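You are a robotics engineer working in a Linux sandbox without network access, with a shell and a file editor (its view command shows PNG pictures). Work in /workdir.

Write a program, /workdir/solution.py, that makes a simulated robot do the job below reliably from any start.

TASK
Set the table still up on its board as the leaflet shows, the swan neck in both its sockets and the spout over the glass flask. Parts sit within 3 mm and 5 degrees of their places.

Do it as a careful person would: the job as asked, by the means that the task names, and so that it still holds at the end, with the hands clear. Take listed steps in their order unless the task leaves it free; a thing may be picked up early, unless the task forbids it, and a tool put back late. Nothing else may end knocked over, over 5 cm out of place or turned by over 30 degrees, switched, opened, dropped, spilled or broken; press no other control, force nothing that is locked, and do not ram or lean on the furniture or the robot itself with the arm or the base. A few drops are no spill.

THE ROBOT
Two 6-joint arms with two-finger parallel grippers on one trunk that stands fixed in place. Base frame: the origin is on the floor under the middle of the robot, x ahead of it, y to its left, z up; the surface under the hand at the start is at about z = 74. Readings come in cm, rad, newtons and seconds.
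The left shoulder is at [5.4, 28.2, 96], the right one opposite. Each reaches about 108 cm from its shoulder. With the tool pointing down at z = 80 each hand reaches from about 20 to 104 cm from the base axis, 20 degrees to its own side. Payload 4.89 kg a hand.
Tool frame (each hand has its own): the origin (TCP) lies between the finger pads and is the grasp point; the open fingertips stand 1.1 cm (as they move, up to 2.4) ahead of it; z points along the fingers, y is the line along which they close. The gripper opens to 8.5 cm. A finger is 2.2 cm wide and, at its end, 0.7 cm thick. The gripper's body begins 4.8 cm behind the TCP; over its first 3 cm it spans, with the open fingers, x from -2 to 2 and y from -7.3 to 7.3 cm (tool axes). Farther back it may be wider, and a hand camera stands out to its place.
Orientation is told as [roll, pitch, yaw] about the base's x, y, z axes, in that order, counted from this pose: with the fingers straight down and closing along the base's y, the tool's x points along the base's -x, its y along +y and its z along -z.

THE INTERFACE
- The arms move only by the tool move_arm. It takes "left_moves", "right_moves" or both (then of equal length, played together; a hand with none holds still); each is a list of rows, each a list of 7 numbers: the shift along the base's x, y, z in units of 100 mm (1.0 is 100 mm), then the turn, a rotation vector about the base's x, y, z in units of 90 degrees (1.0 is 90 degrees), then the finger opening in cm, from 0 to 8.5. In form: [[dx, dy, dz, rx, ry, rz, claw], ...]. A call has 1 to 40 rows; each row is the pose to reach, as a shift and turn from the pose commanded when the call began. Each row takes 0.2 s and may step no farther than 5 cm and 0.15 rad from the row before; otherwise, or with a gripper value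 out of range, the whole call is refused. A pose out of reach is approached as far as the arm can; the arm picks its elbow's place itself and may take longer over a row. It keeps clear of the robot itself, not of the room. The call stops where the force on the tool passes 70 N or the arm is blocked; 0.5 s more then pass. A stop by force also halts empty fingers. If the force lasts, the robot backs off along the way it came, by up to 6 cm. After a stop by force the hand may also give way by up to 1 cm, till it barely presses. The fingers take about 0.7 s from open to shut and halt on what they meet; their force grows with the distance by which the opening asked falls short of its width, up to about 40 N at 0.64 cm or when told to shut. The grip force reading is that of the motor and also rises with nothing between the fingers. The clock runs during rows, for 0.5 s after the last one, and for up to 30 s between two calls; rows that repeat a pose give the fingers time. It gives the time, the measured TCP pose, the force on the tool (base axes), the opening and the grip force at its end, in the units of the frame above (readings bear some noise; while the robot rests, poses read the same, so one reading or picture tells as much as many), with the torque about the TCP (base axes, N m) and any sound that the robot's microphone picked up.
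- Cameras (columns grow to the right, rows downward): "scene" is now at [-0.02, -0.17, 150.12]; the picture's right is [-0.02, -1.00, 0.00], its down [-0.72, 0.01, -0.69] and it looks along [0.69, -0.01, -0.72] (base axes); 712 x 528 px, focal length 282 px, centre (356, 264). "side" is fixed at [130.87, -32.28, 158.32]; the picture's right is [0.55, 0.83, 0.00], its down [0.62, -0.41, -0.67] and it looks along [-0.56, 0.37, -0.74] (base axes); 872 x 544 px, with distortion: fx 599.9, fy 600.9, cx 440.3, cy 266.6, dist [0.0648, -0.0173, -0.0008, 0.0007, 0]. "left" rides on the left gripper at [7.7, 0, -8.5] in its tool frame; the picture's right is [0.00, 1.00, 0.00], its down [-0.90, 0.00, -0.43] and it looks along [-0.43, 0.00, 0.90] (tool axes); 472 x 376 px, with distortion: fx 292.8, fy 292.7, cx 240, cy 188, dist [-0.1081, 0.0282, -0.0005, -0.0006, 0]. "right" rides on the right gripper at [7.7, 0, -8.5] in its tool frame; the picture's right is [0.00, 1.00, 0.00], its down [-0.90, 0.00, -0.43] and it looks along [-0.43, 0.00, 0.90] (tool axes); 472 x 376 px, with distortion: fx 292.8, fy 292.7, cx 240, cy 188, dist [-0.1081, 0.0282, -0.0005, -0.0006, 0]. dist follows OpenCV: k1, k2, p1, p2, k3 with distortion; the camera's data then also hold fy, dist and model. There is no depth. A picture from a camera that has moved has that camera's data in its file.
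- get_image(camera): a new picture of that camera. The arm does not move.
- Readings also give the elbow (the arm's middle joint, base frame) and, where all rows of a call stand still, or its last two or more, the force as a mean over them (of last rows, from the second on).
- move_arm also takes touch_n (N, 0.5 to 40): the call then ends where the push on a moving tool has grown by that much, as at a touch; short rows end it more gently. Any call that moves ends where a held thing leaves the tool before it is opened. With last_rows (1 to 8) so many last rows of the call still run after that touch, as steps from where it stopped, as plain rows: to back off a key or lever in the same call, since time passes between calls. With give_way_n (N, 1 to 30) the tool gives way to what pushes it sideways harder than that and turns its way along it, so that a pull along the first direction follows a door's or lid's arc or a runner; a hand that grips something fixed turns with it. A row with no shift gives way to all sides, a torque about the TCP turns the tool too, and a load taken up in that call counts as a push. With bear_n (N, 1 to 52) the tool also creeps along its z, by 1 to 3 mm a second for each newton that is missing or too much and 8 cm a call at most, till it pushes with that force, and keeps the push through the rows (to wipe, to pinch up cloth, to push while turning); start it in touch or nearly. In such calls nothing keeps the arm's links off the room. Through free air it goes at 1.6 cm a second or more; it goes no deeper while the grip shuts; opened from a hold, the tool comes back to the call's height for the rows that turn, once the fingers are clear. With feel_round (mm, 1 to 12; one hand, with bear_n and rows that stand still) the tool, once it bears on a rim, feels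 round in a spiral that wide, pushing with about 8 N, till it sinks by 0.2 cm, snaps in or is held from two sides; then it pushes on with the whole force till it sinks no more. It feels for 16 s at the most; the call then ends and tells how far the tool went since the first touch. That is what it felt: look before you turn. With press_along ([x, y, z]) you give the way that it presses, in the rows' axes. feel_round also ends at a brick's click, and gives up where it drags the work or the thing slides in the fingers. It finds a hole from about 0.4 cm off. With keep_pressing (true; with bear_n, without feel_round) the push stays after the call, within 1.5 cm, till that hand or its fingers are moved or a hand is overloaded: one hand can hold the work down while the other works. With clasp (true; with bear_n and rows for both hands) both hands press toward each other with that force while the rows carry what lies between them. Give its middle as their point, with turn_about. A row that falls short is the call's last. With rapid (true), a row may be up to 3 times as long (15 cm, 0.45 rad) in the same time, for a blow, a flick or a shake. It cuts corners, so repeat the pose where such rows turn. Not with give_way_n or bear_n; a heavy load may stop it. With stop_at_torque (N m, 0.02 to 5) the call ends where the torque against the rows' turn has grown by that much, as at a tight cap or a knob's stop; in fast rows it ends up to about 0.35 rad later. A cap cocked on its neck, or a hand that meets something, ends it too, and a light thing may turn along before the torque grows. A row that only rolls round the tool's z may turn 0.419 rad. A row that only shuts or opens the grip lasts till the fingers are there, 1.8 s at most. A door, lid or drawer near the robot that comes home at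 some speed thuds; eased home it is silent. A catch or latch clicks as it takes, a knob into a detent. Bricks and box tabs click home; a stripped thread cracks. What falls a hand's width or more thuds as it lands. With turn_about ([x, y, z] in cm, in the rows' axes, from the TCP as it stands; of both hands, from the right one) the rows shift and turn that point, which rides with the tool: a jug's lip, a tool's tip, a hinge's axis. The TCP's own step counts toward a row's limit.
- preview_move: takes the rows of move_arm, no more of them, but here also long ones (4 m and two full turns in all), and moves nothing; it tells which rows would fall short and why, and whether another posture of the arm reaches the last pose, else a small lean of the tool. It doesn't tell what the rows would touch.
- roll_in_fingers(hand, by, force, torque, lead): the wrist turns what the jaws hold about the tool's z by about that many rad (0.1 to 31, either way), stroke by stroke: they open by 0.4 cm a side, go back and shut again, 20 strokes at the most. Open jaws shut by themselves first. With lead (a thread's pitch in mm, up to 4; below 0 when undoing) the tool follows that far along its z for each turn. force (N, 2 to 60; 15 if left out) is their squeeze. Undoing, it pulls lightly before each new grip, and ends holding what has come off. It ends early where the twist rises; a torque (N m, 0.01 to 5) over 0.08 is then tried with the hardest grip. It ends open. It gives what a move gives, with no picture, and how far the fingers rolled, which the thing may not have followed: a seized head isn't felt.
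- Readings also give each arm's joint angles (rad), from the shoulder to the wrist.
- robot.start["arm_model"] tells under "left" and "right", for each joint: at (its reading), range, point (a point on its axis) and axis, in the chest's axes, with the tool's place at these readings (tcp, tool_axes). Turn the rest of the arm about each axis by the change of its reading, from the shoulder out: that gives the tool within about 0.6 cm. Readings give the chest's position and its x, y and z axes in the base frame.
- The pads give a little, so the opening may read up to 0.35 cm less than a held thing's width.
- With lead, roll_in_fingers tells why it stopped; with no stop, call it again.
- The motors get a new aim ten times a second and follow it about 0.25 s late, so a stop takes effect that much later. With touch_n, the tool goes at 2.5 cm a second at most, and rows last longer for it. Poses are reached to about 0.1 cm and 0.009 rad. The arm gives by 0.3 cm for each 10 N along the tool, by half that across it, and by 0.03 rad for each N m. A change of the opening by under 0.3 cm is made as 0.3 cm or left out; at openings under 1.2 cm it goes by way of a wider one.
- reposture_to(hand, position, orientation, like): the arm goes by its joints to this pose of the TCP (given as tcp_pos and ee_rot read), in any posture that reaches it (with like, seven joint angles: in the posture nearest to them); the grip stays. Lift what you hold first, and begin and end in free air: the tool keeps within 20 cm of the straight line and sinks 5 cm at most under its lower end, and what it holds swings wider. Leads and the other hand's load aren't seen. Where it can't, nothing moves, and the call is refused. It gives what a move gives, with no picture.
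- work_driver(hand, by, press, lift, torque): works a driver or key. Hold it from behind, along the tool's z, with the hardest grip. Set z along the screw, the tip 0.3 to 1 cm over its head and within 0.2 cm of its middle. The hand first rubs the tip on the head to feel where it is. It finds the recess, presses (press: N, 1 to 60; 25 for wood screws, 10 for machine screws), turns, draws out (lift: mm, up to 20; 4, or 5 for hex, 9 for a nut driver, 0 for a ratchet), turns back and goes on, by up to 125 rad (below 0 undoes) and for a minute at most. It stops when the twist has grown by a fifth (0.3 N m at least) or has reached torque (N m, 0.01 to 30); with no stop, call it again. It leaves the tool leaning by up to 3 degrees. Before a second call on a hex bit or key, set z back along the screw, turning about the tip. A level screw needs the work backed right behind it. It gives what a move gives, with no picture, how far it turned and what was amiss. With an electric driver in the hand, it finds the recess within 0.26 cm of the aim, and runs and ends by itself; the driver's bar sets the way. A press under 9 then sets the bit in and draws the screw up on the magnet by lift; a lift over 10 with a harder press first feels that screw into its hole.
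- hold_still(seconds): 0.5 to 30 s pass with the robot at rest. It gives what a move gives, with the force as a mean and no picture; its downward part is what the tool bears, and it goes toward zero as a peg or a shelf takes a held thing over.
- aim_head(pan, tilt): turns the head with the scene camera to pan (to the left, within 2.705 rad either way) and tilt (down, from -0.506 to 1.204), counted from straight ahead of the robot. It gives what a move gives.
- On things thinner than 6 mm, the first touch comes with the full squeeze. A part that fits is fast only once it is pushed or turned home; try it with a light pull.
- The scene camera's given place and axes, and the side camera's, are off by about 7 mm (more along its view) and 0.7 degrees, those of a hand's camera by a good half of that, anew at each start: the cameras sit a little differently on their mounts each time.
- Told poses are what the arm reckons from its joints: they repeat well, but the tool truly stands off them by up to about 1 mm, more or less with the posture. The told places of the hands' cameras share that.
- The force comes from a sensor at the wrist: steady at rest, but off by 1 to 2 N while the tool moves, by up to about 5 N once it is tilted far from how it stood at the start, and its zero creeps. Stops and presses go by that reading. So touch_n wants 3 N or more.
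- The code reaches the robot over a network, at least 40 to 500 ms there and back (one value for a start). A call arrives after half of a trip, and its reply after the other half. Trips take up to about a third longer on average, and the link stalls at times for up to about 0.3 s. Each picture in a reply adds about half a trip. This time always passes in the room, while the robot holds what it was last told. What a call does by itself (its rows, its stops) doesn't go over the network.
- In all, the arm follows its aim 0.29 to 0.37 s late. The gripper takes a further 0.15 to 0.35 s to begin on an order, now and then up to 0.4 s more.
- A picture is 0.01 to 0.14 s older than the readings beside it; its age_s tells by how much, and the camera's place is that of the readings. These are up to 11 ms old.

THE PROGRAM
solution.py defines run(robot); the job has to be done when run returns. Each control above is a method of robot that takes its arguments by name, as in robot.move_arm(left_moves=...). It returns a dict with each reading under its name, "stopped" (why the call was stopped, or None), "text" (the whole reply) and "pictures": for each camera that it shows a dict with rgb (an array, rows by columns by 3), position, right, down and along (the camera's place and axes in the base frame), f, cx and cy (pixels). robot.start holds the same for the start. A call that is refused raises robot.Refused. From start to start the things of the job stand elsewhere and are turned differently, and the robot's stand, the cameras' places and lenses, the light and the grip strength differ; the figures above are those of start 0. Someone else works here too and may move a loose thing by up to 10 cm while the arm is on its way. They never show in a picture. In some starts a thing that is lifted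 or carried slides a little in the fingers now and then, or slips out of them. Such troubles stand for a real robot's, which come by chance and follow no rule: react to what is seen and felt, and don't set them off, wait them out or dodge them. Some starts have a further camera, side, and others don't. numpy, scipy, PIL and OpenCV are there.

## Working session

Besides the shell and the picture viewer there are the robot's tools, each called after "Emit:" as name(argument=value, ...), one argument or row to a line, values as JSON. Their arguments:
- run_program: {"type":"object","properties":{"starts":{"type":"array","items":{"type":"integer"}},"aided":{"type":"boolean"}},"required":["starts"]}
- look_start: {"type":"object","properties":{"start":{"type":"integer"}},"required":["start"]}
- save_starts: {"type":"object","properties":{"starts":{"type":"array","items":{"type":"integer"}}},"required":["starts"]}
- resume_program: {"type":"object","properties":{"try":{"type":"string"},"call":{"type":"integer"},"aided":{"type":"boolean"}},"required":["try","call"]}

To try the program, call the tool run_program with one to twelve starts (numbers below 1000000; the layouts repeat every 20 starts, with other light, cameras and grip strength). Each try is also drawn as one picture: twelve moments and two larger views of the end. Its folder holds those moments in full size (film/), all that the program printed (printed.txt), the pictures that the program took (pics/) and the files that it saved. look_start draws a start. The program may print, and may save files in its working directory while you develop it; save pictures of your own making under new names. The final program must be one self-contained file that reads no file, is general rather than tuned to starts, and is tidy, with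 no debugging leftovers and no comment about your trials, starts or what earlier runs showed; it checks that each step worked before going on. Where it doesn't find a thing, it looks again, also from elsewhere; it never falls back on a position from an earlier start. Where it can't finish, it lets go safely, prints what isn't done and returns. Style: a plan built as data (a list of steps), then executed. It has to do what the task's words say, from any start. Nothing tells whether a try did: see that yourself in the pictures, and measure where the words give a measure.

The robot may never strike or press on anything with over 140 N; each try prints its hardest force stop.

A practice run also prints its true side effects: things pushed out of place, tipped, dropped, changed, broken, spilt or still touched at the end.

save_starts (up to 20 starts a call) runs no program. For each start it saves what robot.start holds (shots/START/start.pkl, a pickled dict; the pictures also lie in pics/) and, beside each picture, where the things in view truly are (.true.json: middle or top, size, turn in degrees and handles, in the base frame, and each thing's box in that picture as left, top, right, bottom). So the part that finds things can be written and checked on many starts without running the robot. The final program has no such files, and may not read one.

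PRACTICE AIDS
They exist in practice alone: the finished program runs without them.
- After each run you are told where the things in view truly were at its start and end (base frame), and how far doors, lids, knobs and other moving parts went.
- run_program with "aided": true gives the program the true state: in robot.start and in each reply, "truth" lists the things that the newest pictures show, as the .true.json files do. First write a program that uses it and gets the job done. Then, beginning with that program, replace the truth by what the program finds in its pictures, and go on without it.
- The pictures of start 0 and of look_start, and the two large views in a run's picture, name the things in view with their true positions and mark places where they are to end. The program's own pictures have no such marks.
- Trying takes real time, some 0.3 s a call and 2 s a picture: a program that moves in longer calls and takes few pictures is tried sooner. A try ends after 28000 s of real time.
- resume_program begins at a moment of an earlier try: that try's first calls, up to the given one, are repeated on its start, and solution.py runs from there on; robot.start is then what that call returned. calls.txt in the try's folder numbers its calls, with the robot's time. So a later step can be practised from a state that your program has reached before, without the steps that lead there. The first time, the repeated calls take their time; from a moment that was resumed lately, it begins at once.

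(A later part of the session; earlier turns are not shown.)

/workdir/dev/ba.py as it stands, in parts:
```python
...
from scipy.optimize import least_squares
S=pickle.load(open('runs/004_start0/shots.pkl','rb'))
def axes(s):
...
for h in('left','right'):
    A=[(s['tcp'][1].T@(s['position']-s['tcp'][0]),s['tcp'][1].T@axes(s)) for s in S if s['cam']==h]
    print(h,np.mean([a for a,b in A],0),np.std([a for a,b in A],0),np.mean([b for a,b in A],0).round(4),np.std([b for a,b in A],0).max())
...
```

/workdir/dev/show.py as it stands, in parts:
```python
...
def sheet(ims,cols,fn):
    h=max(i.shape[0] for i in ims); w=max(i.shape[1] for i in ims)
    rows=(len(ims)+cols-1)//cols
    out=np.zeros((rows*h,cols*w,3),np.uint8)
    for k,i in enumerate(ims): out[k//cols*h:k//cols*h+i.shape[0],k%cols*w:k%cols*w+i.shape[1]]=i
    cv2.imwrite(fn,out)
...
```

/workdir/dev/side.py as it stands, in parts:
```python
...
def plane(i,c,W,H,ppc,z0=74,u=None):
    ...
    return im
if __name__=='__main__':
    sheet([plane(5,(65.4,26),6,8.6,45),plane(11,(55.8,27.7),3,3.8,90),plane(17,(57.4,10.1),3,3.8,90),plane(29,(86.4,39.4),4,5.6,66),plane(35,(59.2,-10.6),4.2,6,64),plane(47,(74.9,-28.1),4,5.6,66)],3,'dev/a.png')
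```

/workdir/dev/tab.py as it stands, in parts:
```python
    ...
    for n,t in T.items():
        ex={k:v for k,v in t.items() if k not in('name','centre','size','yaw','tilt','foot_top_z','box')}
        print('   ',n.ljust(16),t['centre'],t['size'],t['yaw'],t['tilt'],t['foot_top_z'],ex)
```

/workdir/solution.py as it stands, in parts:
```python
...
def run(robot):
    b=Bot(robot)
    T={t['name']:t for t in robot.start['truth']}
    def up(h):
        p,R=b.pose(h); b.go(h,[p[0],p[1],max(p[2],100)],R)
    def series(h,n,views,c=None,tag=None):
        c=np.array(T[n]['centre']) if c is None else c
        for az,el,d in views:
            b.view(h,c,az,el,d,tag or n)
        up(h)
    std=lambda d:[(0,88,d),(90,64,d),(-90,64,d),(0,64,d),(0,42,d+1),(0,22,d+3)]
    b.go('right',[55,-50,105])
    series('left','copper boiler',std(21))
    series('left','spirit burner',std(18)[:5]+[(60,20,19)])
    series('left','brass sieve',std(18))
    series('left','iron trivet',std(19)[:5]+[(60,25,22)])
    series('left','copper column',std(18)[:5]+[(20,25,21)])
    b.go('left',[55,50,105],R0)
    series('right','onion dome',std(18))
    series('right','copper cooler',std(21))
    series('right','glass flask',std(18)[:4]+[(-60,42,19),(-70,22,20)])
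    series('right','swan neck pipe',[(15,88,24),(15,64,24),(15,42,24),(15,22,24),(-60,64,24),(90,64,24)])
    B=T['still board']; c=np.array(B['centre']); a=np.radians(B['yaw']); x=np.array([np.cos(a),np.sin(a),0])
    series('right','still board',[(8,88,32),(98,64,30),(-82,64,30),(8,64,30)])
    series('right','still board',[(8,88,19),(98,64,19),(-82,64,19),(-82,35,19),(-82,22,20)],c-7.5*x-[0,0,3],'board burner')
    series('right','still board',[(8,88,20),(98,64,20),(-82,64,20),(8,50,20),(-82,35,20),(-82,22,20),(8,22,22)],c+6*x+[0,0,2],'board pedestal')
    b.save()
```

View /workdir/dev/a.png

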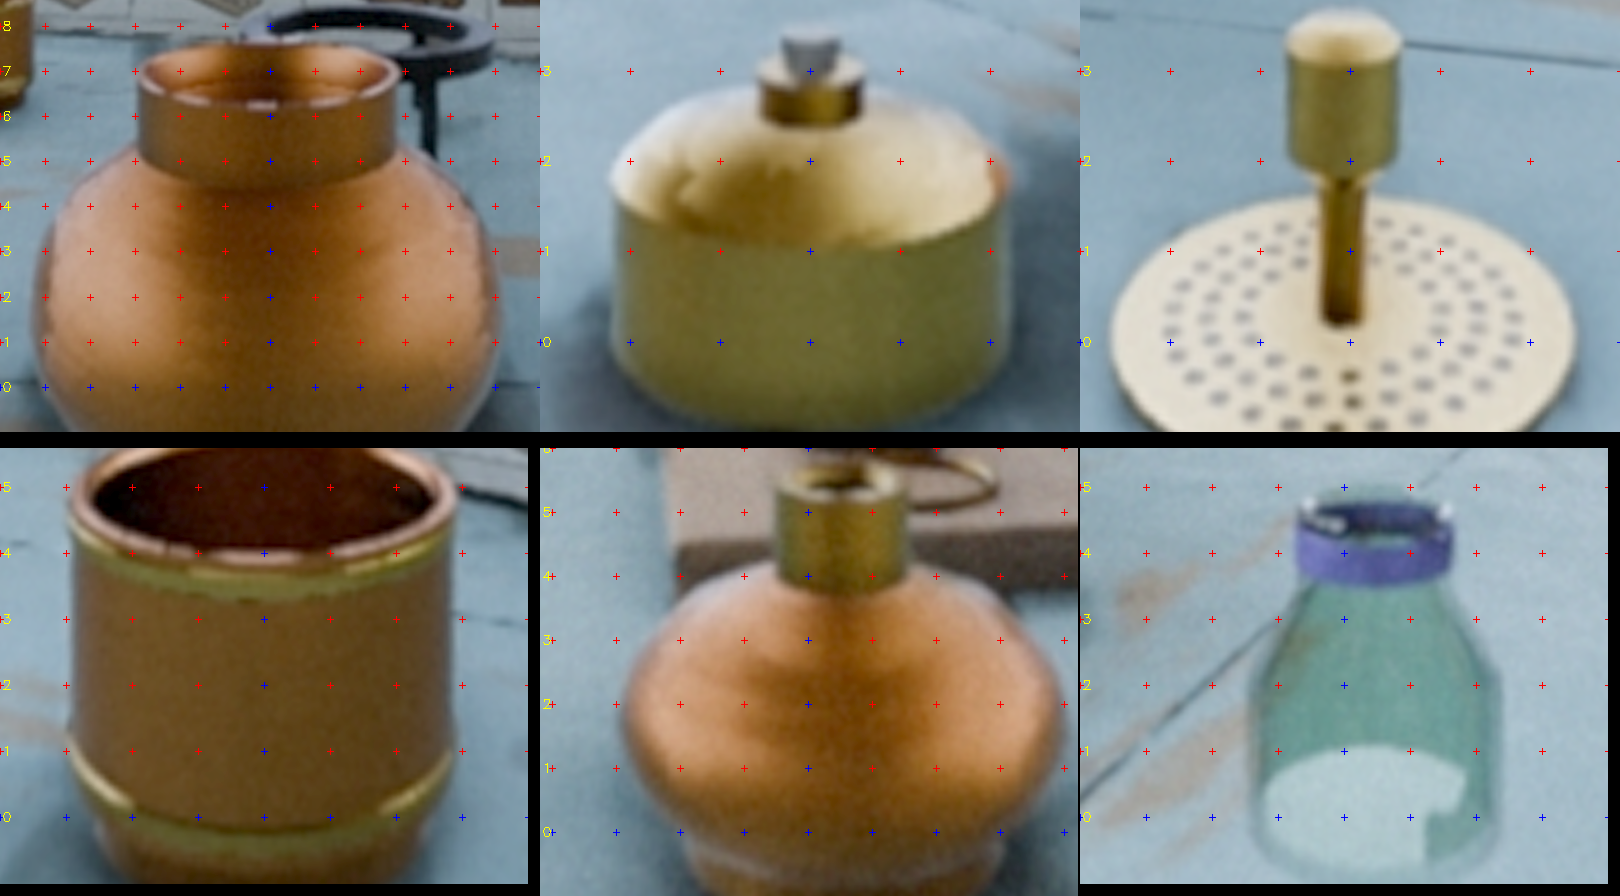

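```bash
cd /workdir; mkdir -p src; cat > src/a_geom.py <<'E'
import itertools
from collections import namedtuple

import cv2
import numpy as np
from scipy import ndimage
from scipy.interpolate import PchipInterpolator
from scipy.spatial import cKDTree
from scipy.spatial.transform import Rotation

# Lengths are in cm, angles in rad. A pose is a 4 x 4 matrix.

TABLE_Z = 74.0
UP = np.array([0.0, 0.0, 1.0])
HANDS = ("left", "right")


def pose(place=(0, 0, 0), turn=(0, 0, 0)):
    frame = np.eye(4)
    frame[:3, :3] = Rotation.from_rotvec(turn).as_matrix()
    frame[:3, 3] = place
    return frame


def spun(angle):
    return pose(turn=UP * angle)


def raised(frame, height):
    return pose(UP * height) @ frame


def inverse(frame):
    back = np.eye(4)
    back[:3, :3] = frame[:3, :3].T
    back[:3, 3] = -frame[:3, :3].T @ frame[:3, 3]
    return back


def carry(frame, points):
    return np.asarray(points, float) @ frame[:3, :3].T + frame[:3, 3]


def unit(vectors):
    return vectors / np.maximum(np.linalg.norm(vectors, axis=-1, keepdims=True), 1e-9)


def turn_between(first, second):
    return Rotation.from_matrix(second[:3, :3] @ first[:3, :3].T).as_rotvec()


def yaw_of(frame):
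    return np.arctan2(frame[1, 0], frame[0, 0])


def lean_of(frame):
    return np.arccos(np.clip(frame[2, 2], -1, 1))


def wrapped(angle, period=2 * np.pi):
    return (angle + period / 2) % period - period / 2


def gap_xy(first, second):
    return np.linalg.norm(first[:2, 3] - second[:2, 3])


E
cat > src/b_shape.py <<'E'
# ---------------------------------------------------------------- shapes

GRAIN = 0.1
VOXEL = 0.15


def count(length, least=2):
    return max(least, int(length / GRAIN + 1.63))


class Shape:
    """A rigid thing as points on its skin, with the sharp edges that a camera can see."""

    def __init__(self):
        self.patches, self.creases = [], []

    def patch(self, points, normals, stuff, curved=True):
        self.patches.append((points, np.broadcast_to(normals, points.shape), stuff, curved))

    def lathe(self, stuff, *runs, at=(0, 0, 0)):
        """Turns a profile about z. Its runs of (r, z) go anticlockwise and meet at sharp edges."""
        reach = max(r for run in runs for r, _ in run)
        angles = np.linspace(0, 2 * np.pi, count(2 * np.pi * reach, 33))
        out = np.stack([np.cos(angles), np.sin(angles), 0 * angles], -1)
        corners = {}
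        for run in runs:
            run = np.array(run, float)
            way = np.r_[0, np.cumsum(np.linalg.norm(np.diff(run, axis=0), axis=1))]
            curve = PchipInterpolator(way, run)
            marks = np.linspace(0, way[-1], count(way[-1], 3 * len(run) - 4))
            line, normal = curve(marks), unit(curve(marks, 1))[:, ::-1] * [1, -1]
            self.patch(at + line[:, None, :1] * out + line[:, None, 1:] * UP,
                       normal[:, None, :1] * out + normal[:, None, 1:] * UP, stuff)
            for end in (0, -1):
                corners.setdefault(tuple(run[end]), []).append(normal[end])
        for (r, z), normals in corners.items():
            if r > 0 and len(normals) > 1:
                away = unit(np.sum(normals, axis=0))
                self.creases.append((at + r * out + z * UP, np.cross(UP, out), away[0] * out + away[1] * UP))
        return self

    def faceted(self, stuff, *corners, at=(0, 0, 0)):
        return self.lathe(stuff, *zip(corners, corners[1:]), at=at)

    def tube(self, stuff, radius, path, side=(0, 1, 0)):
        """A round bar along a flat path; side is the normal of the path's plane."""
        path, side = np.array(path, float), np.array(side, float)
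        way = np.r_[0, np.cumsum(np.linalg.norm(np.diff(path, axis=0), axis=1))]
        curve, marks = PchipInterpolator(way, path), np.linspace(0, way[-1], count(way[-1] * 1.3))
        across = np.cross(unit(curve(marks, 1)), side)
        angles = np.linspace(0, 2 * np.pi, 33)[:, None]
        normals = np.cos(angles) * across[:, None] + np.sin(angles) * side
        self.patch(curve(marks)[:, None] + radius * normals, normals, stuff)
        return self

    def hoop(self, stuff, radius, thickness, at):
        angles = np.linspace(-np.pi / 2, 1.5 * np.pi, 13)
        ring = np.c_[radius + thickness * np.cos(angles), thickness * np.sin(angles)]
        ring[-1, 0] -= 1e-6
        return self.lathe(stuff, ring, at=at)

    def block(self, stuff, low, high):
        ends = np.array([low, high], float)
        marks = [np.linspace(a, b, count(b - a)) for a, b in zip(low, high)]
        axes = np.eye(3)
        for i, j, k in ((0, 1, 2), (1, 2, 0), (2, 0, 1)):
            for a in (0, 1):
                face = marks[j][:, None, None] * axes[j] + marks[k][None, :, None] * axes[k]
                self.patch(face + ends[a, i] * axes[i], (2 * a - 1) * axes[i], stuff, False)
                for b in (0, 1):
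                    line = marks[k][:, None] * axes[k] + ends[a, i] * axes[i] + ends[b, j] * axes[j]
                    away = unit((2 * a - 1) * axes[i] + (2 * b - 1) * axes[j])
                    self.creases.append((line, 0 * line + axes[k], 0 * line + away))
        return self

    def done(self):
        pairs, first = [], 0
        for points, _, _, curved in self.patches:
            index = first + np.arange(points[..., 0].size).reshape(points.shape[:2])
            first += index.size
            if curved:
                pairs += [np.c_[index[1:].ravel(), index[:-1].ravel()],
                          np.c_[index[:, 1:].ravel(), index[:, :-1].ravel()]]
        self.pairs = np.concatenate(pairs) if pairs else np.zeros((0, 2), int)
        self.points = np.concatenate([p[0].reshape(-1, 3) for p in self.patches])
        self.normals = np.concatenate([p[1].reshape(-1, 3) for p in self.patches])
        self.stuff = np.concatenate([np.full(p[0][..., 0].size, p[2]) for p in self.patches])
        self.sharp = [np.concatenate(column) for column in zip(*self.creases)]
        self.low, self.high = self.points.min(0), self.points.max(0)
        self.middle = (self.low + self.high) / 2
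        cells = ((self.points - self.low) / VOXEL).astype(int)
        self.filled = np.zeros(cells.max(0) + 1, bool)
        self.filled[tuple(cells.T)] = True
        self.sparse = thinned(self.points, 0.4)
        return self

    def edges(self, eye):
        """Points on the outline and the sharp edges as seen from eye, their directions and outward sides."""
        facing = np.einsum("ij,ij->i", self.normals, eye - self.points)
        a, b = self.pairs[(facing[self.pairs[:, 0]] > 0) != (facing[self.pairs[:, 1]] > 0)].T
        share = (facing[a] / (facing[a] - facing[b]))[:, None]
        points = self.points[a] + share * (self.points[b] - self.points[a])
        normals = unit(self.normals[a] + share * (self.normals[b] - self.normals[a]))
        smooth = points, unit(np.cross(normals, eye - points)), normals
        return [np.concatenate(pair) for pair in zip(smooth, self.sharp)]

    def hides(self, points, eye):
        near, far = ray_spans(points, eye, self.low, self.high)
        hidden = np.zeros(len(points), bool)
        passing = np.flatnonzero(far > near)
        if len(passing):
            steps = np.arange(0, (far - near)[passing].max(), VOXEL * 0.6)
            way = np.minimum(near[passing, None] + steps, far[passing, None])
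            spots = points[passing, None] + way[..., None] * unit(eye - points[passing])[:, None]
            cells = np.clip(((spots - self.low) / VOXEL).astype(int), 0, np.array(self.filled.shape) - 1)
            hidden[passing] = self.filled[cells[..., 0], cells[..., 1], cells[..., 2]].any(1)
        return hidden


def thinned(points, cell):
    """Indices of one point in each cell of a grid."""
    cells = np.floor(points / cell).astype(np.int64)
    return np.unique(cells @ 4099 ** np.arange(points.shape[1]), return_index=True)[1]


def ray_spans(points, eye, low, high):
    """Where the rays from points to eye enter and leave a box."""
    ways = unit(eye - points) + 1e-12
    a, b = (low - points) / ways, (high - points) / ways
    near = np.maximum(np.minimum(a, b).max(1), 0)
    far = np.minimum(np.maximum(a, b).min(1), np.linalg.norm(eye - points, axis=1))
    return near, far


TABLE, COPPER, BRASS, IRON, WOOD, GLASS, BAND = range(7)


E
cat > dev/models0.py <<'E'
def bent(corners,radius):
    c=np.array(corners,float); path=[c[0]]
    for a,b,d in zip(c,c[1:],c[2:]):
        p,q=b+unit(a-b)*radius,b+unit(d-b)*radius
        path+=[(path[-1]+p)/2]+[(1-t)**2*p+2*t*(1-t)*b+t*t*q for t in np.linspace(0,1,7)]
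    return path+[(path[-1]+c[-1])/2,c[-1]]
def m_burner(d): return (Shape().lathe(BRASS,[(0,0),(d['r'],0)],[(d['r'],0),(d['r'],d['h'])],[(d['r'],d['h']),(1.5,d['m']),(d['nr'],d['n0'])],[(d['nr'],d['n0']),(d['nr'],d['n1'])],[(d['nr'],d['n1']),(d['w'],d['n1'])],[(d['w'],d['n1']),(d['w'],3.4)],[(d['w'],3.4),(0,3.4)]))
def m_sieve(d): return Shape().faceted(BRASS,(0,0),(d['r'],0),(d['r'],d['h']),(d['s'],d['h']),(d['s'],1.8),(d['k'],d['k0']),(d['k'],d['k1']),(0,3.5))
def m_trivet(d):
    s=Shape().faceted(IRON,(d['i'],d['b']),(d['o'],d['b']),(d['o'],4.4),(d['i'],4.4),(d['i'],d['b']))
    for k in range(3):
        a=np.pi/2+k*2*np.pi/3
        s.faceted(IRON,(0,0),(d['l'],0),(d['l'],d['b']),at=(d['R']*np.cos(a),d['R']*np.sin(a),0))
    return s
def m_boiler(d): return Shape().lathe(COPPER,[(0,0),(d['b0'],0),(d['b1'],.9),(d['b2'],1.8),(d['b3'],2.7),(d['b4'],3.6),(d['b5'],4.5),(d['o'],d['n'])],[(d['o'],d['n']),(d['o'],7)],[(d['o'],7),(d['i'],7)],[(d['i'],7),(d['i'],d['l'])],[(d['i'],d['l']),(d['li'],d['l'])],[(d['li'],d['l']),(d['li'],d['l']-.3)])
def m_column(d): return Shape().faceted(COPPER,(d['si'],0),(d['s'],0),(d['s'],d['h']),(d['o'],d['h']),(d['o'],5),(d['i'],5),(d['i'],d['l']),(d['si'],d['l']),(d['si'],0))
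def m_dome(d): return Shape().lathe(COPPER,[(0,0),(d['s'],0)],[(d['s'],0),(d['s'],1)],[(d['s'],1),(d['b0'],1.2),(d['b1'],1.8),(d['b2'],2.4),(d['b3'],3.),(d['b4'],3.6),(d['o'],d['n'])]).faceted(BRASS,(d['o'],d['n']-.5),(d['o'],d['n']),(d['o'],5.8),(d['c'],5.8),(d['i'],5.5),(d['i'],4.2))
def m_flask(d): return Shape().lathe(GLASS,[(0,0),(d['r'],0)],[(d['r'],0),(d['r'],d['h'])],[(d['r'],d['h']),(d['n'],d['b0'])]).faceted(BAND,(d['n'],d['b0']),(d['b'],d['b0']),(d['b'],d['b1']),(d['n'],d['b1']))
def m_cooler(d): return (Shape().faceted(COPPER,(0,0),(d['r'],0),(d['r'],d['h']),(d['i'],d['h']),(d['i'],4)).faceted(BRASS,(d['o'],6),(d['o'],9),(d['c'],9),(d['si'],8.7),(d['si'],7.4))
    .tube(BRASS,d['t'],bent([(2.8,0,d['z0']),(d['x'],0,d['z1']),(d['x'],0,d['z2'])],.3)))
def m_neck(d):
    s=Shape().tube(COPPER,d['t'],bent([(-d['x'],0,d['c0']),(-d['x'],0,d['z0']),(d['x'],0,d['z1']),(d['x'],0,d['c1'])],d['br']))
    for x,z in((-d['x'],d['c0']),(d['x'],d['c1'])): s.faceted(BRASS,(0,z-1.2),(.45,z-1.2),(.45,z),(d['cr'],z),(d['cr'],z+d['ch']),(d['t'],z+d['ct']),at=(x,0,0))
    return s
def m_rest(d):
    s=Shape().block(WOOD,(-d['L'],-d['W'],0),(d['L'],d['W'],d['h']))
    for x,z in((-6.5,d['z0']),(6.5,d['z1'])): s.faceted(WOOD,(d['r']+.1,d['h']),(d['r'],d['h']),(d['r'],z),(0,z),at=(x,0,0))
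    return s
def m_board(d):
    s=Shape().block(WOOD,(-d['L'],-d['W'],0),(d['L'],d['W'],d['h']))
    s.hoop(BRASS,d['r1'],d['t1'],(d['x1'],0,d['z1'])).hoop(BRASS,d['r3'],d['t1'],(d['x3'],0,d['z1']))
    for k in range(3):
        a=np.pi/2+k*2*np.pi/3
        s.faceted(BRASS,(d['so'],d['h']),(d['so'],d['sz']),(d['sc'],d['sz']),(d['si'],d['sz']-.25),(d['si'],d['h']),at=(d['x1']+d['R']*np.cos(a),d['R']*np.sin(a),0))
    s.faceted(WOOD,(d['f']+.1,d['h']),(d['f'],d['h']),(d['f'],d['fz']),(d['st'],d['sz0']),(d['st'],5.6),(d['p'],d['p0']),(d['p'],d['p1']),at=(d['x2'],0,0))
    s.faceted(BRASS,(d['p'],d['p1']),(d['p'],d['p2']),(d['pi'],d['p2']),(d['pi'],d['p1']),(0,d['p1']),at=(d['x2'],0,0))
    for y in(-1,1): s.tube(BRASS,d['ft'],bent([(d['fx'],y*d['fy'],7),(d['fx'],y*d['fy'],d['f1']),(d['fx'],y*d['fy2'],10.05)],.2),(1,0,0))
    return s
DIM=dict(burner=dict(r=2.2,h=1.8,m=2.35,nr=.58,n0=2.6,n1=3.,w=.32),sieve=dict(r=2.55,h=.2,s=.25,k=.62,k0=2.,k1=3.3),
 trivet=dict(i=3.9,o=5.,b=3.5,l=.3,R=4.45),boiler=dict(b0=3.4,b1=4.6,b2=5.1,b3=5.15,b4=4.8,b5=4.,o=2.88,n=5.3,i=2.6,l=5.6,li=2.1),
 column=dict(si=2.2,s=2.45,h=1.,o=2.88,i=2.6,l=1.2),dome=dict(s=2.45,b0=2.9,b1=3.45,b2=3.6,b3=3.3,b4=2.6,o=1.05,n=4.4,c=.75,i=.55),
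 flask=dict(r=2.,h=2.6,n=1.15,b=1.25,b0=4.3,b1=4.8),cooler=dict(r=2.9,h=8.,i=2.6,o=1.05,c=.75,si=.55,t=.3,z0=1.6,z1=1.3,z2=.4,x=6.1),
 neck=dict(t=.45,x=6.5,c0=5.9,c1=1.2,z0=9.5,z1=5.,br=1.2,cr=.9,ch=.15,ct=.45),rest=dict(L=8.7,W=2.8,h=1.2,z0=7.3,z1=2.6,r=1.3),
 board=dict(L=14.5,W=6.5,h=1.8,r1=2.55,t1=.22,x1=-8.,z1=2.,r3=2.35,x3=11.1,so=.8,sz=2.4,sc=.6,si=.4,R=4.45,f=2.7,fz=2.2,st=1.5,sz0=3.,p=3.4,p0=6.6,p1=7.4,p2=8.,pi=3.05,x2=5.,ft=.15,fx=9.,fy=.6,fy2=.95,f1=9.5))
BUILD={k:globals()['m_'+k] for k in DIM}
FULL=dict(burner='spirit burner',sieve='brass sieve',trivet='iron trivet',boiler='copper boiler',column='copper column',dome='onion dome',flask='glass flask',cooler='copper cooler',neck='swan neck pipe',rest='pipe rest',board='still board')
E
cat > src/d_view.py <<'E'
# ---------------------------------------------------------------- pictures

class View:
    """One picture with its camera. mount is the camera's true pose in its told frame."""

    def __init__(self, picture, mount=np.eye(4), tool=None, opening=8.5):
        axes = np.stack([picture["right"], picture["down"], picture["along"]], 1)
        self.told = pose(picture["position"], Rotation.from_matrix(axes).as_rotvec())
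        self.mount, self.tool, self.opening = mount, tool, opening
        self.focal = np.array([picture["f"], picture.get("fy", picture["f"])])
        self.centre = np.array([picture["cx"], picture["cy"]]) + PIXEL_SHIFT
        self.lens = np.array(picture.get("dist", np.zeros(5)), float)
        self.rgb = np.asarray(picture["rgb"])[..., :3]
        self.size = np.array(self.rgb.shape[1::-1])
        r, g, b = np.moveaxis(np.log(cv2.GaussianBlur(self.rgb.astype(np.float32), (0, 0), 0.6) + 25), 2, 0)
        self.tones = np.dstack([(r + 2 * g + b) / 4, (r - b) * 0.9, (g - (r + b) / 2) * 1.2])

    @property
    def frame(self):
        return self.told @ self.mount

    def project(self, points, frame=None):
        local = carry(inverse(self.frame if frame is None else frame), points)
        flat = np.clip(local[..., :2] / np.maximum(local[..., 2:], 0.1), -3, 3)
        x, y = flat[..., 0], flat[..., 1]
        k1, k2, p1, p2, k3 = self.lens
        rr = np.minimum(x * x + y * y, 2.0)
        gain = 1 + rr * (k1 + rr * (k2 + rr * k3))
        bent = np.stack([x * gain + 2 * p1 * x * y + p2 * (rr + 2 * x * x),
                         y * gain + 2 * p2 * x * y + p1 * (rr + 2 * y * y)], -1)
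        return bent * self.focal + self.centre

    def within(self, pixels, margin=0):
        return ((pixels >= margin) & (pixels <= self.size - 1 - margin)).all(-1)

    def behind_fingers(self, points):
        hidden = np.zeros(len(points), bool)
        if self.tool is not None:
            back = inverse(self.tool)
            local, eye = carry(back, points), carry(back, self.frame[:3, 3])
            for low, high in finger_boxes(self.opening):
                near, far = ray_spans(local, eye, low - 0.15, high + 0.15)
                hidden |= far > near
        return hidden

    def edge_points(self, shape, frame, others=(), spacing=3.0):
        """The visible edge points of a shape (its own frame) and their normals in the picture."""
        eye = self.frame[:3, 3]
        points, along, away = shape.edges(carry(inverse(frame), eye))
        pixels = self.project(carry(frame, points))
        keep = np.flatnonzero(self.within(pixels, 4))
        keep = keep[thinned(np.c_[pixels[keep], carry(inverse(self.frame) @ frame, points[keep])[:, 2] * 6], spacing)]
        outside = carry(frame, points[keep] + 0.27 * away[keep])
        seen = ~self.behind_fingers(outside)
        for other, place in [(shape, frame), *others]:
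            back = inverse(place)
            seen[seen] = ~other.hides(carry(back, outside[seen]), carry(back, eye))
        keep = keep[seen]
        tangent = unit(self.project(carry(frame, points[keep] + 0.01 * along[keep])) - pixels[keep])
        return points[keep], tangent[:, ::-1] * [1, -1]

    def contrast(self, pixels, normals, reach):
        """Edge strength along each normal, in half pixels from -reach to reach."""
        steps = np.arange(-reach - 0.5, reach + 0.75, 0.5)
        lines = pixels[:, None] + steps[:, None] * normals[:, None]
        sideways = normals[:, None, ::-1] * [1, -1]
        tones = sum(sample(self.tones, lines + side * sideways) for side in (-1.3, 0, 1.3)) / 3
        return np.linalg.norm(tones[:, 2:] - tones[:, :-2], axis=-1)

    def nearest_edges(self, pixels, normals, reach):
        """How far along each normal the best edge lies, and how much to trust it."""
        span = int(np.ceil(reach * 1.5)) + 1
        strength = self.contrast(pixels, normals, span)
        before, here, after = strength[:, :-2], strength[:, 1:-1], strength[:, 2:]
        steps = np.arange(-span + 0.5, span, 0.5)
        merit = np.sqrt(here) * ((here > before) & (here >= after)) * np.exp(-0.5 * (steps / reach) ** 2)
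        best = np.arange(len(pixels)), merit.argmax(1)
        bend = np.minimum(before[best] - 2 * here[best] + after[best], -1e-6)
        offsets = steps[best[1]] + np.clip(0.25 * (before[best] - after[best]) / bend, -0.5, 0.5)
        return offsets, np.clip((here[best] - 0.015) / 0.07, 0, 1) * (merit[best] > 0)


def sample(image, pixels):
    pixels = pixels.astype(np.float32)
    return cv2.remap(image, pixels[..., 0], pixels[..., 1], cv2.INTER_LINEAR, borderMode=cv2.BORDER_REPLICATE)


PIXEL_SHIFT = 0.0


def finger_tip(opening):
    """How far the fingertips stand ahead of the TCP."""
    return np.sqrt(5.7 ** 2 - (opening / 2 - 0.6) ** 2) - 3.28


def finger_boxes(opening):
    tip, half = finger_tip(opening), opening / 2
    boxes = [((-1.1, half, tip - 3.8), (1.1, half + 0.8, tip)),
             ((-1.1, half + 0.8, tip - 3.8), (1.1, half + 1.5, tip - 1.5)),
             ((-2.0, min(half, 2.0), -7.8), (2.0, half + 3.0, tip - 3.8))]
    boxes += [((low[0], -high[1], low[2]), (high[0], -low[1], high[2])) for low, high in boxes]
    return np.array(boxes)


E
cat > dev/meas.py <<'E'
import pickle,sys,time,os
exec(open('src/a_geom.py').read()+open('src/b_shape.py').read()+open('src/d_view.py').read()+open('dev/models0.py').read())
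sys.path.insert(0,'dev'); from show import sheet
S=pickle.load(open('runs/004_start0/shots.pkl','rb'))
T={t['name']:t for s in S[::-1] for t in s['truth']}
T['brass sieve']['centre']=[57.4,10.1,75.7]
X={k:np.array([*T[n]['centre'][:2],T[n]['foot_top_z'][0],np.radians(T[n]['yaw'])]) for k,n in FULL.items()}
X['cooler'][:2]-=1.75*np.array([np.cos(X['cooler'][3]),np.sin(X['cooler'][3])])
X0={k:v.copy() for k,v in X.items()}
CAL={'left':np.array([-.229,.18,.21,.0017,.0017,.0067]),'right':np.array([.4,0,0,0,0,0.])}
DZ={'left':np.array([0,0,-.12]),'right':np.zeros(3)}
if os.path.exists('dev/meas.pkl') and 'fresh' not in sys.argv:
    D2,X,CAL,DZ=pickle.load(open('dev/meas.pkl','rb'))
    for k in DIM: DIM[k].update({a:b for a,b in D2[k].items() if a in DIM[k]})
V=[]
for s in S:
    tool=np.eye(4); tool[:3,3],tool[:3,:3]=s['tcp']; v=View(s,tool=tool); v.h=s['cam']; v.tag=s['tag']; v.told0=v.told.copy(); V.append(v)
def setcal():
    for v in V: v.told=pose(DZ[v.h])@v.told0; v.mount=pose(CAL[v.h][:3],CAL[v.h][3:])
P=lambda x: pose(x[:3],UP*x[3])
def views(k):
    t={'rest':'swan neck pipe'}.get(k,FULL[k]); return [i for i,v in enumerate(V) if v.tag==t or (k=='board' and v.tag.startswith('board'))]
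def overlay(i,keys,half,size=260,c=None):
    v=V[i]; z=size/half
    c=v.project(carry(P(X[keys[0]]),SH[keys[0]].middle if c is None else c))
    M=np.array([[-z,0,size+z*c[0]],[0,-z,size+z*c[1]]])
    im=cv2.warpAffine((255*(v.rgb[...,::-1]/255.)**.7).astype(np.uint8),M,(2*size,2*size),flags=cv2.INTER_CUBIC)
    for k in keys:
        p,n=v.edge_points(SH[k],P(X[k]),[(SH[o],P(X[o])) for o in keys if o!=k]); uv=v.project(carry(P(X[k]),p))
        for a in uv@M[:,:2].T+M[:,2]: cv2.circle(im,(int(a[0]*8),int(a[1]*8)),8,(0,255,0),-1,cv2.LINE_AA,3)
    cv2.putText(im,str(i),(5,20),0,.7,(0,255,255),2); return im
def allpts(s): return np.concatenate([s.points,s.sharp[0]])
def solve(keys,reach,dims=True):
    global SH
    setcal(); SH={k:BUILD[k](DIM[k]).done() for k in DIM}
    names=[('cal',h,j) for h in HANDS for j in range(6)]+[('dz',h,j) for h in HANDS for j in range(3)]+[('x',k,j) for k in keys for j in range(4)]
    if dims: names+=[('d',k,a) for k in keys for a in DIM[k]]
    ix={n:i for i,n in enumerate(names)}; H=np.zeros((len(names),)*2); g=np.zeros(len(names)); stat={}
    for k in keys:
        s=SH[k]; A=allpts(s); tree=cKDTree(A); dA={}
        if dims:
            for a in DIM[k]:
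                s2=BUILD[k]({**DIM[k],a:DIM[k][a]+1e-6}); B=np.concatenate([p[0].reshape(-1,3) for p in s2.patches]+[c[0] for c in s2.creases])
                if B.shape==A.shape: dA[a]=(B-A)/1e-6
        for i in views(k):
            v=V[i]; F=P(X[k]); o={'neck':['rest'],'rest':['neck']}.get(k,[])
            p,n=v.edge_points(s,F,[(SH[q],P(X[q])) for q in o])
            if len(p)<10: continue
            W=carry(F,p); uv=v.project(W); off,w=v.nearest_edges(uv,n,reach); w=w/(1+(off/(.4*reach))**2)**2
            stat.setdefault(k,[]).append(np.median(np.abs(off)))
            G=np.stack([((v.project(W+1e-4*e)-uv)*n).sum(1)/1e-4 for e in np.eye(3)],1)
            J=np.zeros((len(p),len(names)))
            for j in range(6):
                c=CAL[v.h].copy(); c[j]+=1e-5; J[:,ix['cal',v.h,j]]=((v.project(W,v.told@pose(c[:3],c[3:]))-uv)*n).sum(1)/1e-5
            for j in range(3): J[:,ix['x',k,j]]=G[:,j]; J[:,ix['dz',v.h,j]]=-G[:,j]
            if k in('trivet','cooler','neck','rest','board'): J[:,ix['x',k,3]]=(np.cross(UP,W-F[:3,3])*G).sum(1)
            near=tree.query(p)[1]
            for a in dA: J[:,ix['d',k,a]]=((dA[a][near]@F[:3,:3].T)*G).sum(1)
            w=w*.1; H+=J.T@(J*w[:,None]); g+=J.T@(w*off)
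    for (t,k,j),i in ix.items():
        if t=='cal': s=[.4,.01][j>2]; e=-CAL[k][j]
        if t=='dz': s=.1; e=-DZ[k][j]
        if t=='x': s=[.05,.05,.02,.01][j]; e=X0[k][j]-X[k][j]
        if t=='d': s=.07; e=0
        H[i,i]+=1/s**2; g[i]+=e/s**2
    d=np.linalg.solve(H,g)
    for (t,k,j),i in ix.items(): {'cal':CAL,'dz':DZ,'x':X,'d':DIM}[t][k][j]+=d[i]
    print(reach,{k:round(np.mean(s),2) for k,s in stat.items()},flush=True)
def report():
    global SH
    setcal(); SH={k:BUILD[k](DIM[k]).done() for k in DIM}
    for h in HANDS: print(h,CAL[h].round(4),DZ[h].round(3))
    for k in DIM: print(k,(X[k]-X0[k]).round(3),' '.join(f'{a}={b:.2f}' for a,b in DIM[k].items()))
    pickle.dump((DIM,X,CAL,DZ),open('dev/meas.pkl','wb'))
if __name__=='__main__':
    K=['burner','sieve','trivet','boiler','column','dome','flask','cooler']
    for r in (8,6,4,3): solve(K,r,False)
    for r in (3,3,2,2,2): solve(K,r)
    report()
    sheet([overlay(57,['board'],170),overlay(64,['board'],110,c=(6,0,5)),overlay(68,['board'],100,c=(6,0,5)),overlay(51,['neck','rest'],120),overlay(41,['cooler'],90),overlay(23,['trivet'],90)],3,'dev/a.png')
E
time python3 dev/meas.py fresh
```

```text
8 {'burner': np.float64(1.6), 'sieve': np.float64(1.62), 'trivet': np.float64(1.39), 'boiler': np.float64(1.5), 'column': np.float64(1.78), 'dome': np.float64(2.94), 'flask': np.float64(2.72), 'cooler': np.float64(2.73)}
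6 {'burner': np.float64(0.97), 'sieve': np.float64(1.04), 'trivet': np.float64(1.11), 'boiler': np.float64(1.25), 'column': np.float64(1.14), 'dome': np.float64(2.05), 'flask': np.float64(1.86), 'cooler': np.float64(1.94)}
4 {'burner': np.float64(0.74), 'sieve': np.float64(0.94), 'trivet': np.float64(0.9), 'boiler': np.float64(1.04), 'column': np.float64(0.63), 'dome': np.float64(1.53), 'flask': np.float64(1.24), 'cooler': np.float64(1.38)}
3 {'burner': np.float64(0.7), 'sieve': np.float64(0.91), 'trivet': np.float64(0.8), 'boiler': np.float64(0.91), 'column': np.float64(0.5), 'dome': np.float64(1.26), 'flask': np.float64(1.1), 'cooler': np.float64(1.21)}
3 {'burner': np.float64(0.7), 'sieve': np.float64(0.84), 'trivet': np.float64(0.77), 'boiler': np.float64(0.92), 'column': np.float64(0.48), 'dome': np.float64(1.23), 'flask': np.float64(1.03), 'cooler': np.float64(1.16)}
3 {'burner': np.float64(0.57), 'sieve': np.float64(0.75), 'trivet': np.float64(0.62), 'boiler': np.float64(0.81), 'column': np.float64(0.45), 'dome': np.float64(0.99), 'flask': np.float64(0.91), 'cooler': np.float64(1.05)}
2 {'burner': np.float64(0.5), 'sieve': np.float64(0.66), 'trivet': np.float64(0.48), 'boiler': np.float64(0.71), 'column': np.float64(0.43), 'dome': np.float64(0.76), 'flask': np.float64(0.77), 'cooler': np.float64(0.95)}
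2 {'burner': np.float64(0.48), 'sieve': np.float64(0.62), 'trivet': np.float64(0.42), 'boiler': np.float64(0.69), 'column': np.float64(0.4), 'dome': np.float64(0.64), 'flask': np.float64(0.72), 'cooler': np.float64(0.9)}
2 {'burner': np.float64(0.46), 'sieve': np.float64(0.56), 'trivet': np.float64(0.38), 'boiler': np.float64(0.66), 'column': np.float64(0.4), 'dome': np.float64(0.56), 'flask': np.float64(0.68), 'cooler': np.float64(0.84)}
left [-0.1708  0.2318  0.0914  0.004  -0.0017  0.0046] [-0.08  -0.064 -0.123]
right [ 0.4609  0.1019 -0.8189 -0.0075  0.0027  0.001 ] [-0.034  0.013 -0.063]
burner [0.007 0.007 0.009 0.   ] r=2.22 h=1.92 m=2.41 nr=0.60 n0=2.59 n1=3.04 w=0.38
sieve [-0.045  0.043  0.01   0.   ] r=2.49 h=0.18 s=0.22 k=0.66 k0=2.11 k1=3.32
trivet [ 0.025 -0.021 -0.008  0.003] i=4.01 o=5.00 b=3.51 l=0.26 R=4.51
boiler [-0.023 -0.013 -0.002  0.   ] b0=3.42 b1=4.64 b2=5.07 b3=5.07 b4=4.75 b5=4.04 o=2.91 n=5.46 i=2.64 l=5.51 li=2.15
column [ 0.056 -0.001 -0.004  0.   ] si=2.21 s=2.43 h=0.97 o=2.88 i=2.57 l=1.36
dome [ 0.009 -0.008  0.003  0.   ] s=2.43 b0=2.90 b1=3.41 b2=3.46 b3=3.16 b4=2.62 o=1.06 n=4.35 c=0.78 i=0.59
flask [ 0.013 -0.018  0.     0.   ] r=1.97 h=2.56 n=1.16 b=1.21 b0=4.27 b1=4.74
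cooler [-0.014  0.023 -0.001 -0.002] r=2.82 h=7.95 i=2.57 o=1.06 c=0.75 si=0.59 t=0.33 z0=1.59 z1=1.30 z2=0.40 x=6.01
neck [0. 0. 0. 0.] t=0.45 x=6.50 c0=5.90 c1=1.20 z0=9.50 z1=5.00 br=1.20 cr=0.90 ch=0.15 ct=0.45
rest [0. 0. 0. 0.] L=8.70 W=2.80 h=1.20 z0=7.30 z1=2.60 r=1.30
board [0. 0. 0. 0.] L=14.50 W=6.50 h=1.80 r1=2.55 t1=0.22 x1=-8.00 z1=2.00 r3=2.35 x3=11.10 so=0.80 sz=2.40 sc=0.60 si=0.40 R=4.45 f=2.70 fz=2.20 st=1.50 sz0=3.00 p=3.40 p0=6.60 p1=7.40 p2=8.00 pi=3.05 x2=5.00 ft=0.15 fx=9.00 fy=0.60 fy2=0.95 f1=9.50
real	0m5.700s
user	0m8.969s
sys	0m0.471s
```

View /workdir/dev/a.png

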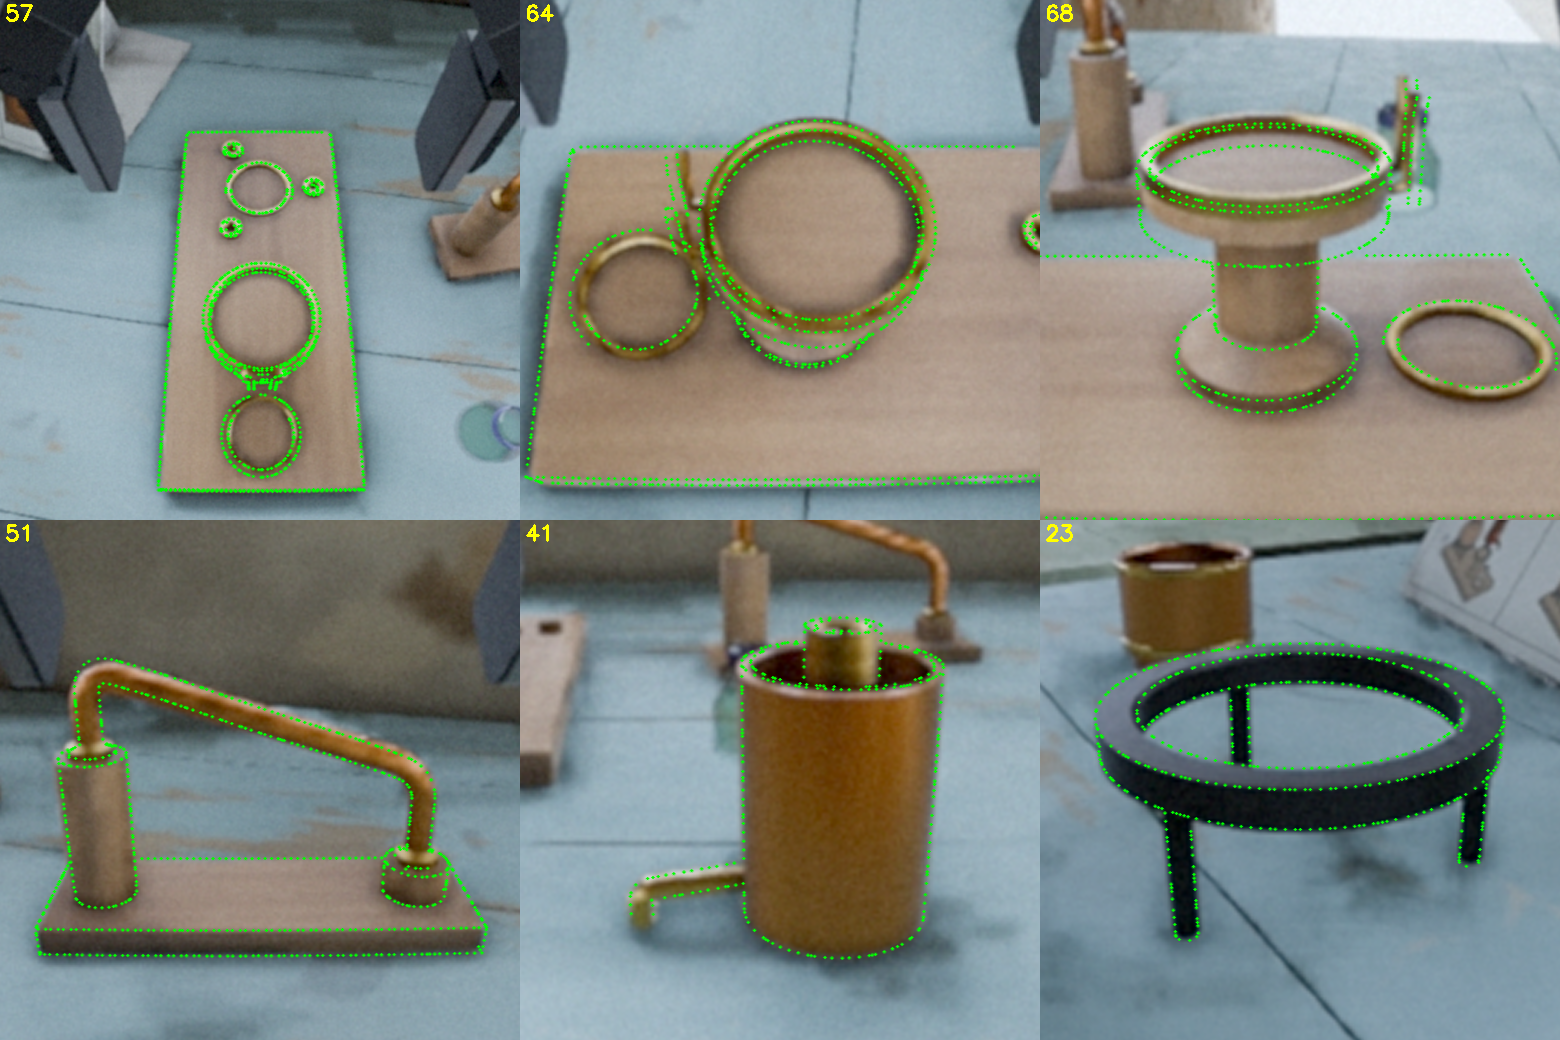

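```bash
cd /workdir; cat > dev/meas2.py <<'E'
exec(open('dev/meas.py').read().split("if __name__")[0])
DIM['board'].update(p0=7.2,p1=7.9,p2=8.4,fx=8.7,x2=4.9,x3=11.,h=1.6,z1=1.8,sz=2.2,fz=2.0,sz0=2.8)
DIM['cooler'].update(r=2.85,h=7.9)
K=list(DIM)
for r in (4,4,3,3,3,3,3,3,2,2,2,2,2,2,2,2,1.5,1.5,1.5,1.5,1.5,1.5): solve(K,r)
report()
sheet([overlay(69,['board'],90,c=(8,0,6)),overlay(59,['board'],80,c=(-8,0,2)),overlay(68,['board'],90,c=(7,0,5)),overlay(50,['neck','rest'],110),overlay(40,['cooler'],80),overlay(4,['boiler'],80),overlay(34,['dome'],60),overlay(46,['flask'],45),overlay(28,['column'],70)],3,'dev/a.png')
E
time python3 dev/meas2.py | tail -15
```

```text
1.5 {'burner': np.float64(0.46), 'sieve': np.float64(0.52), 'trivet': np.float64(0.31), 'boiler': np.float64(0.51), 'column': np.float64(0.37), 'dome': np.float64(0.42), 'flask': np.float64(0.46), 'cooler': np.float64(0.5), 'neck': np.float64(0.37), 'rest': np.float64(0.39), 'board': np.float64(0.43)}
1.5 {'burner': np.float64(0.46), 'sieve': np.float64(0.52), 'trivet': np.float64(0.32), 'boiler': np.float64(0.51), 'column': np.float64(0.37), 'dome': np.float64(0.42), 'flask': np.float64(0.45), 'cooler': np.float64(0.51), 'neck': np.float64(0.37), 'rest': np.float64(0.39), 'board': np.float64(0.43)}
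left [-0.165   0.2359  0.1792  0.0049 -0.0019  0.0062] [-0.085 -0.063 -0.097]
right [ 0.4988  0.2599 -0.7666 -0.0018  0.0019  0.0019] [-0.046 -0.009 -0.169]
burner [-0.     0.004  0.004  0.   ] r=2.22 h=1.94 m=2.51 nr=0.60 n0=2.60 n1=3.05 w=0.38
sieve [-0.037  0.034  0.005  0.   ] r=2.47 h=0.20 s=0.22 k=0.67 k0=2.19 k1=3.34
trivet [ 0.019 -0.019 -0.003  0.002] i=4.01 o=4.98 b=3.49 l=0.26 R=4.50
boiler [-0.012 -0.     0.     0.   ] b0=3.46 b1=4.92 b2=5.06 b3=4.98 b4=4.70 b5=4.12 o=2.91 n=5.48 i=2.65 l=5.38 li=2.18
column [ 0.051 -0.003 -0.002  0.   ] si=2.20 s=2.40 h=0.98 o=2.87 i=2.55 l=1.38
dome [ 0.006 -0.015 -0.001  0.   ] s=2.55 b0=2.99 b1=3.39 b2=3.43 b3=3.09 b4=2.62 o=1.08 n=4.27 c=0.80 i=0.58
flask [ 0.024 -0.029  0.001  0.   ] r=1.98 h=2.29 n=1.19 b=1.19 b0=4.03 b1=4.72
cooler [-0.01   0.036 -0.003 -0.001] r=2.83 h=7.64 i=2.52 o=1.06 c=0.76 si=0.58 t=0.34 z0=1.47 z1=1.28 z2=0.41 x=5.92
neck [ 0.007  0.014 -0.     0.004] t=0.49 x=6.48 c0=5.95 c1=1.23 z0=9.17 z1=5.12 br=1.50 cr=0.90 ch=0.22 ct=0.47
rest [-0.012  0.017  0.003  0.005] L=8.73 W=2.82 h=1.04 z0=7.18 z1=2.47 r=1.36
board [-0.005 -0.021  0.007  0.005] L=14.51 W=6.50 h=1.57 r1=2.41 t1=0.17 x1=-7.96 z1=1.76 r3=2.22 x3=11.03 so=0.79 sz=2.31 sc=0.79 si=0.36 R=4.50 f=2.58 fz=2.19 st=1.41 sz0=3.00 p=3.28 p0=7.09 p1=8.03 p2=8.15 pi=2.92 x2=5.02 ft=0.11 fx=8.71 fy=0.68 fy2=0.97 f1=9.35
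real	0m28.621s
user	0m50.203s
sys	0m1.518s
```

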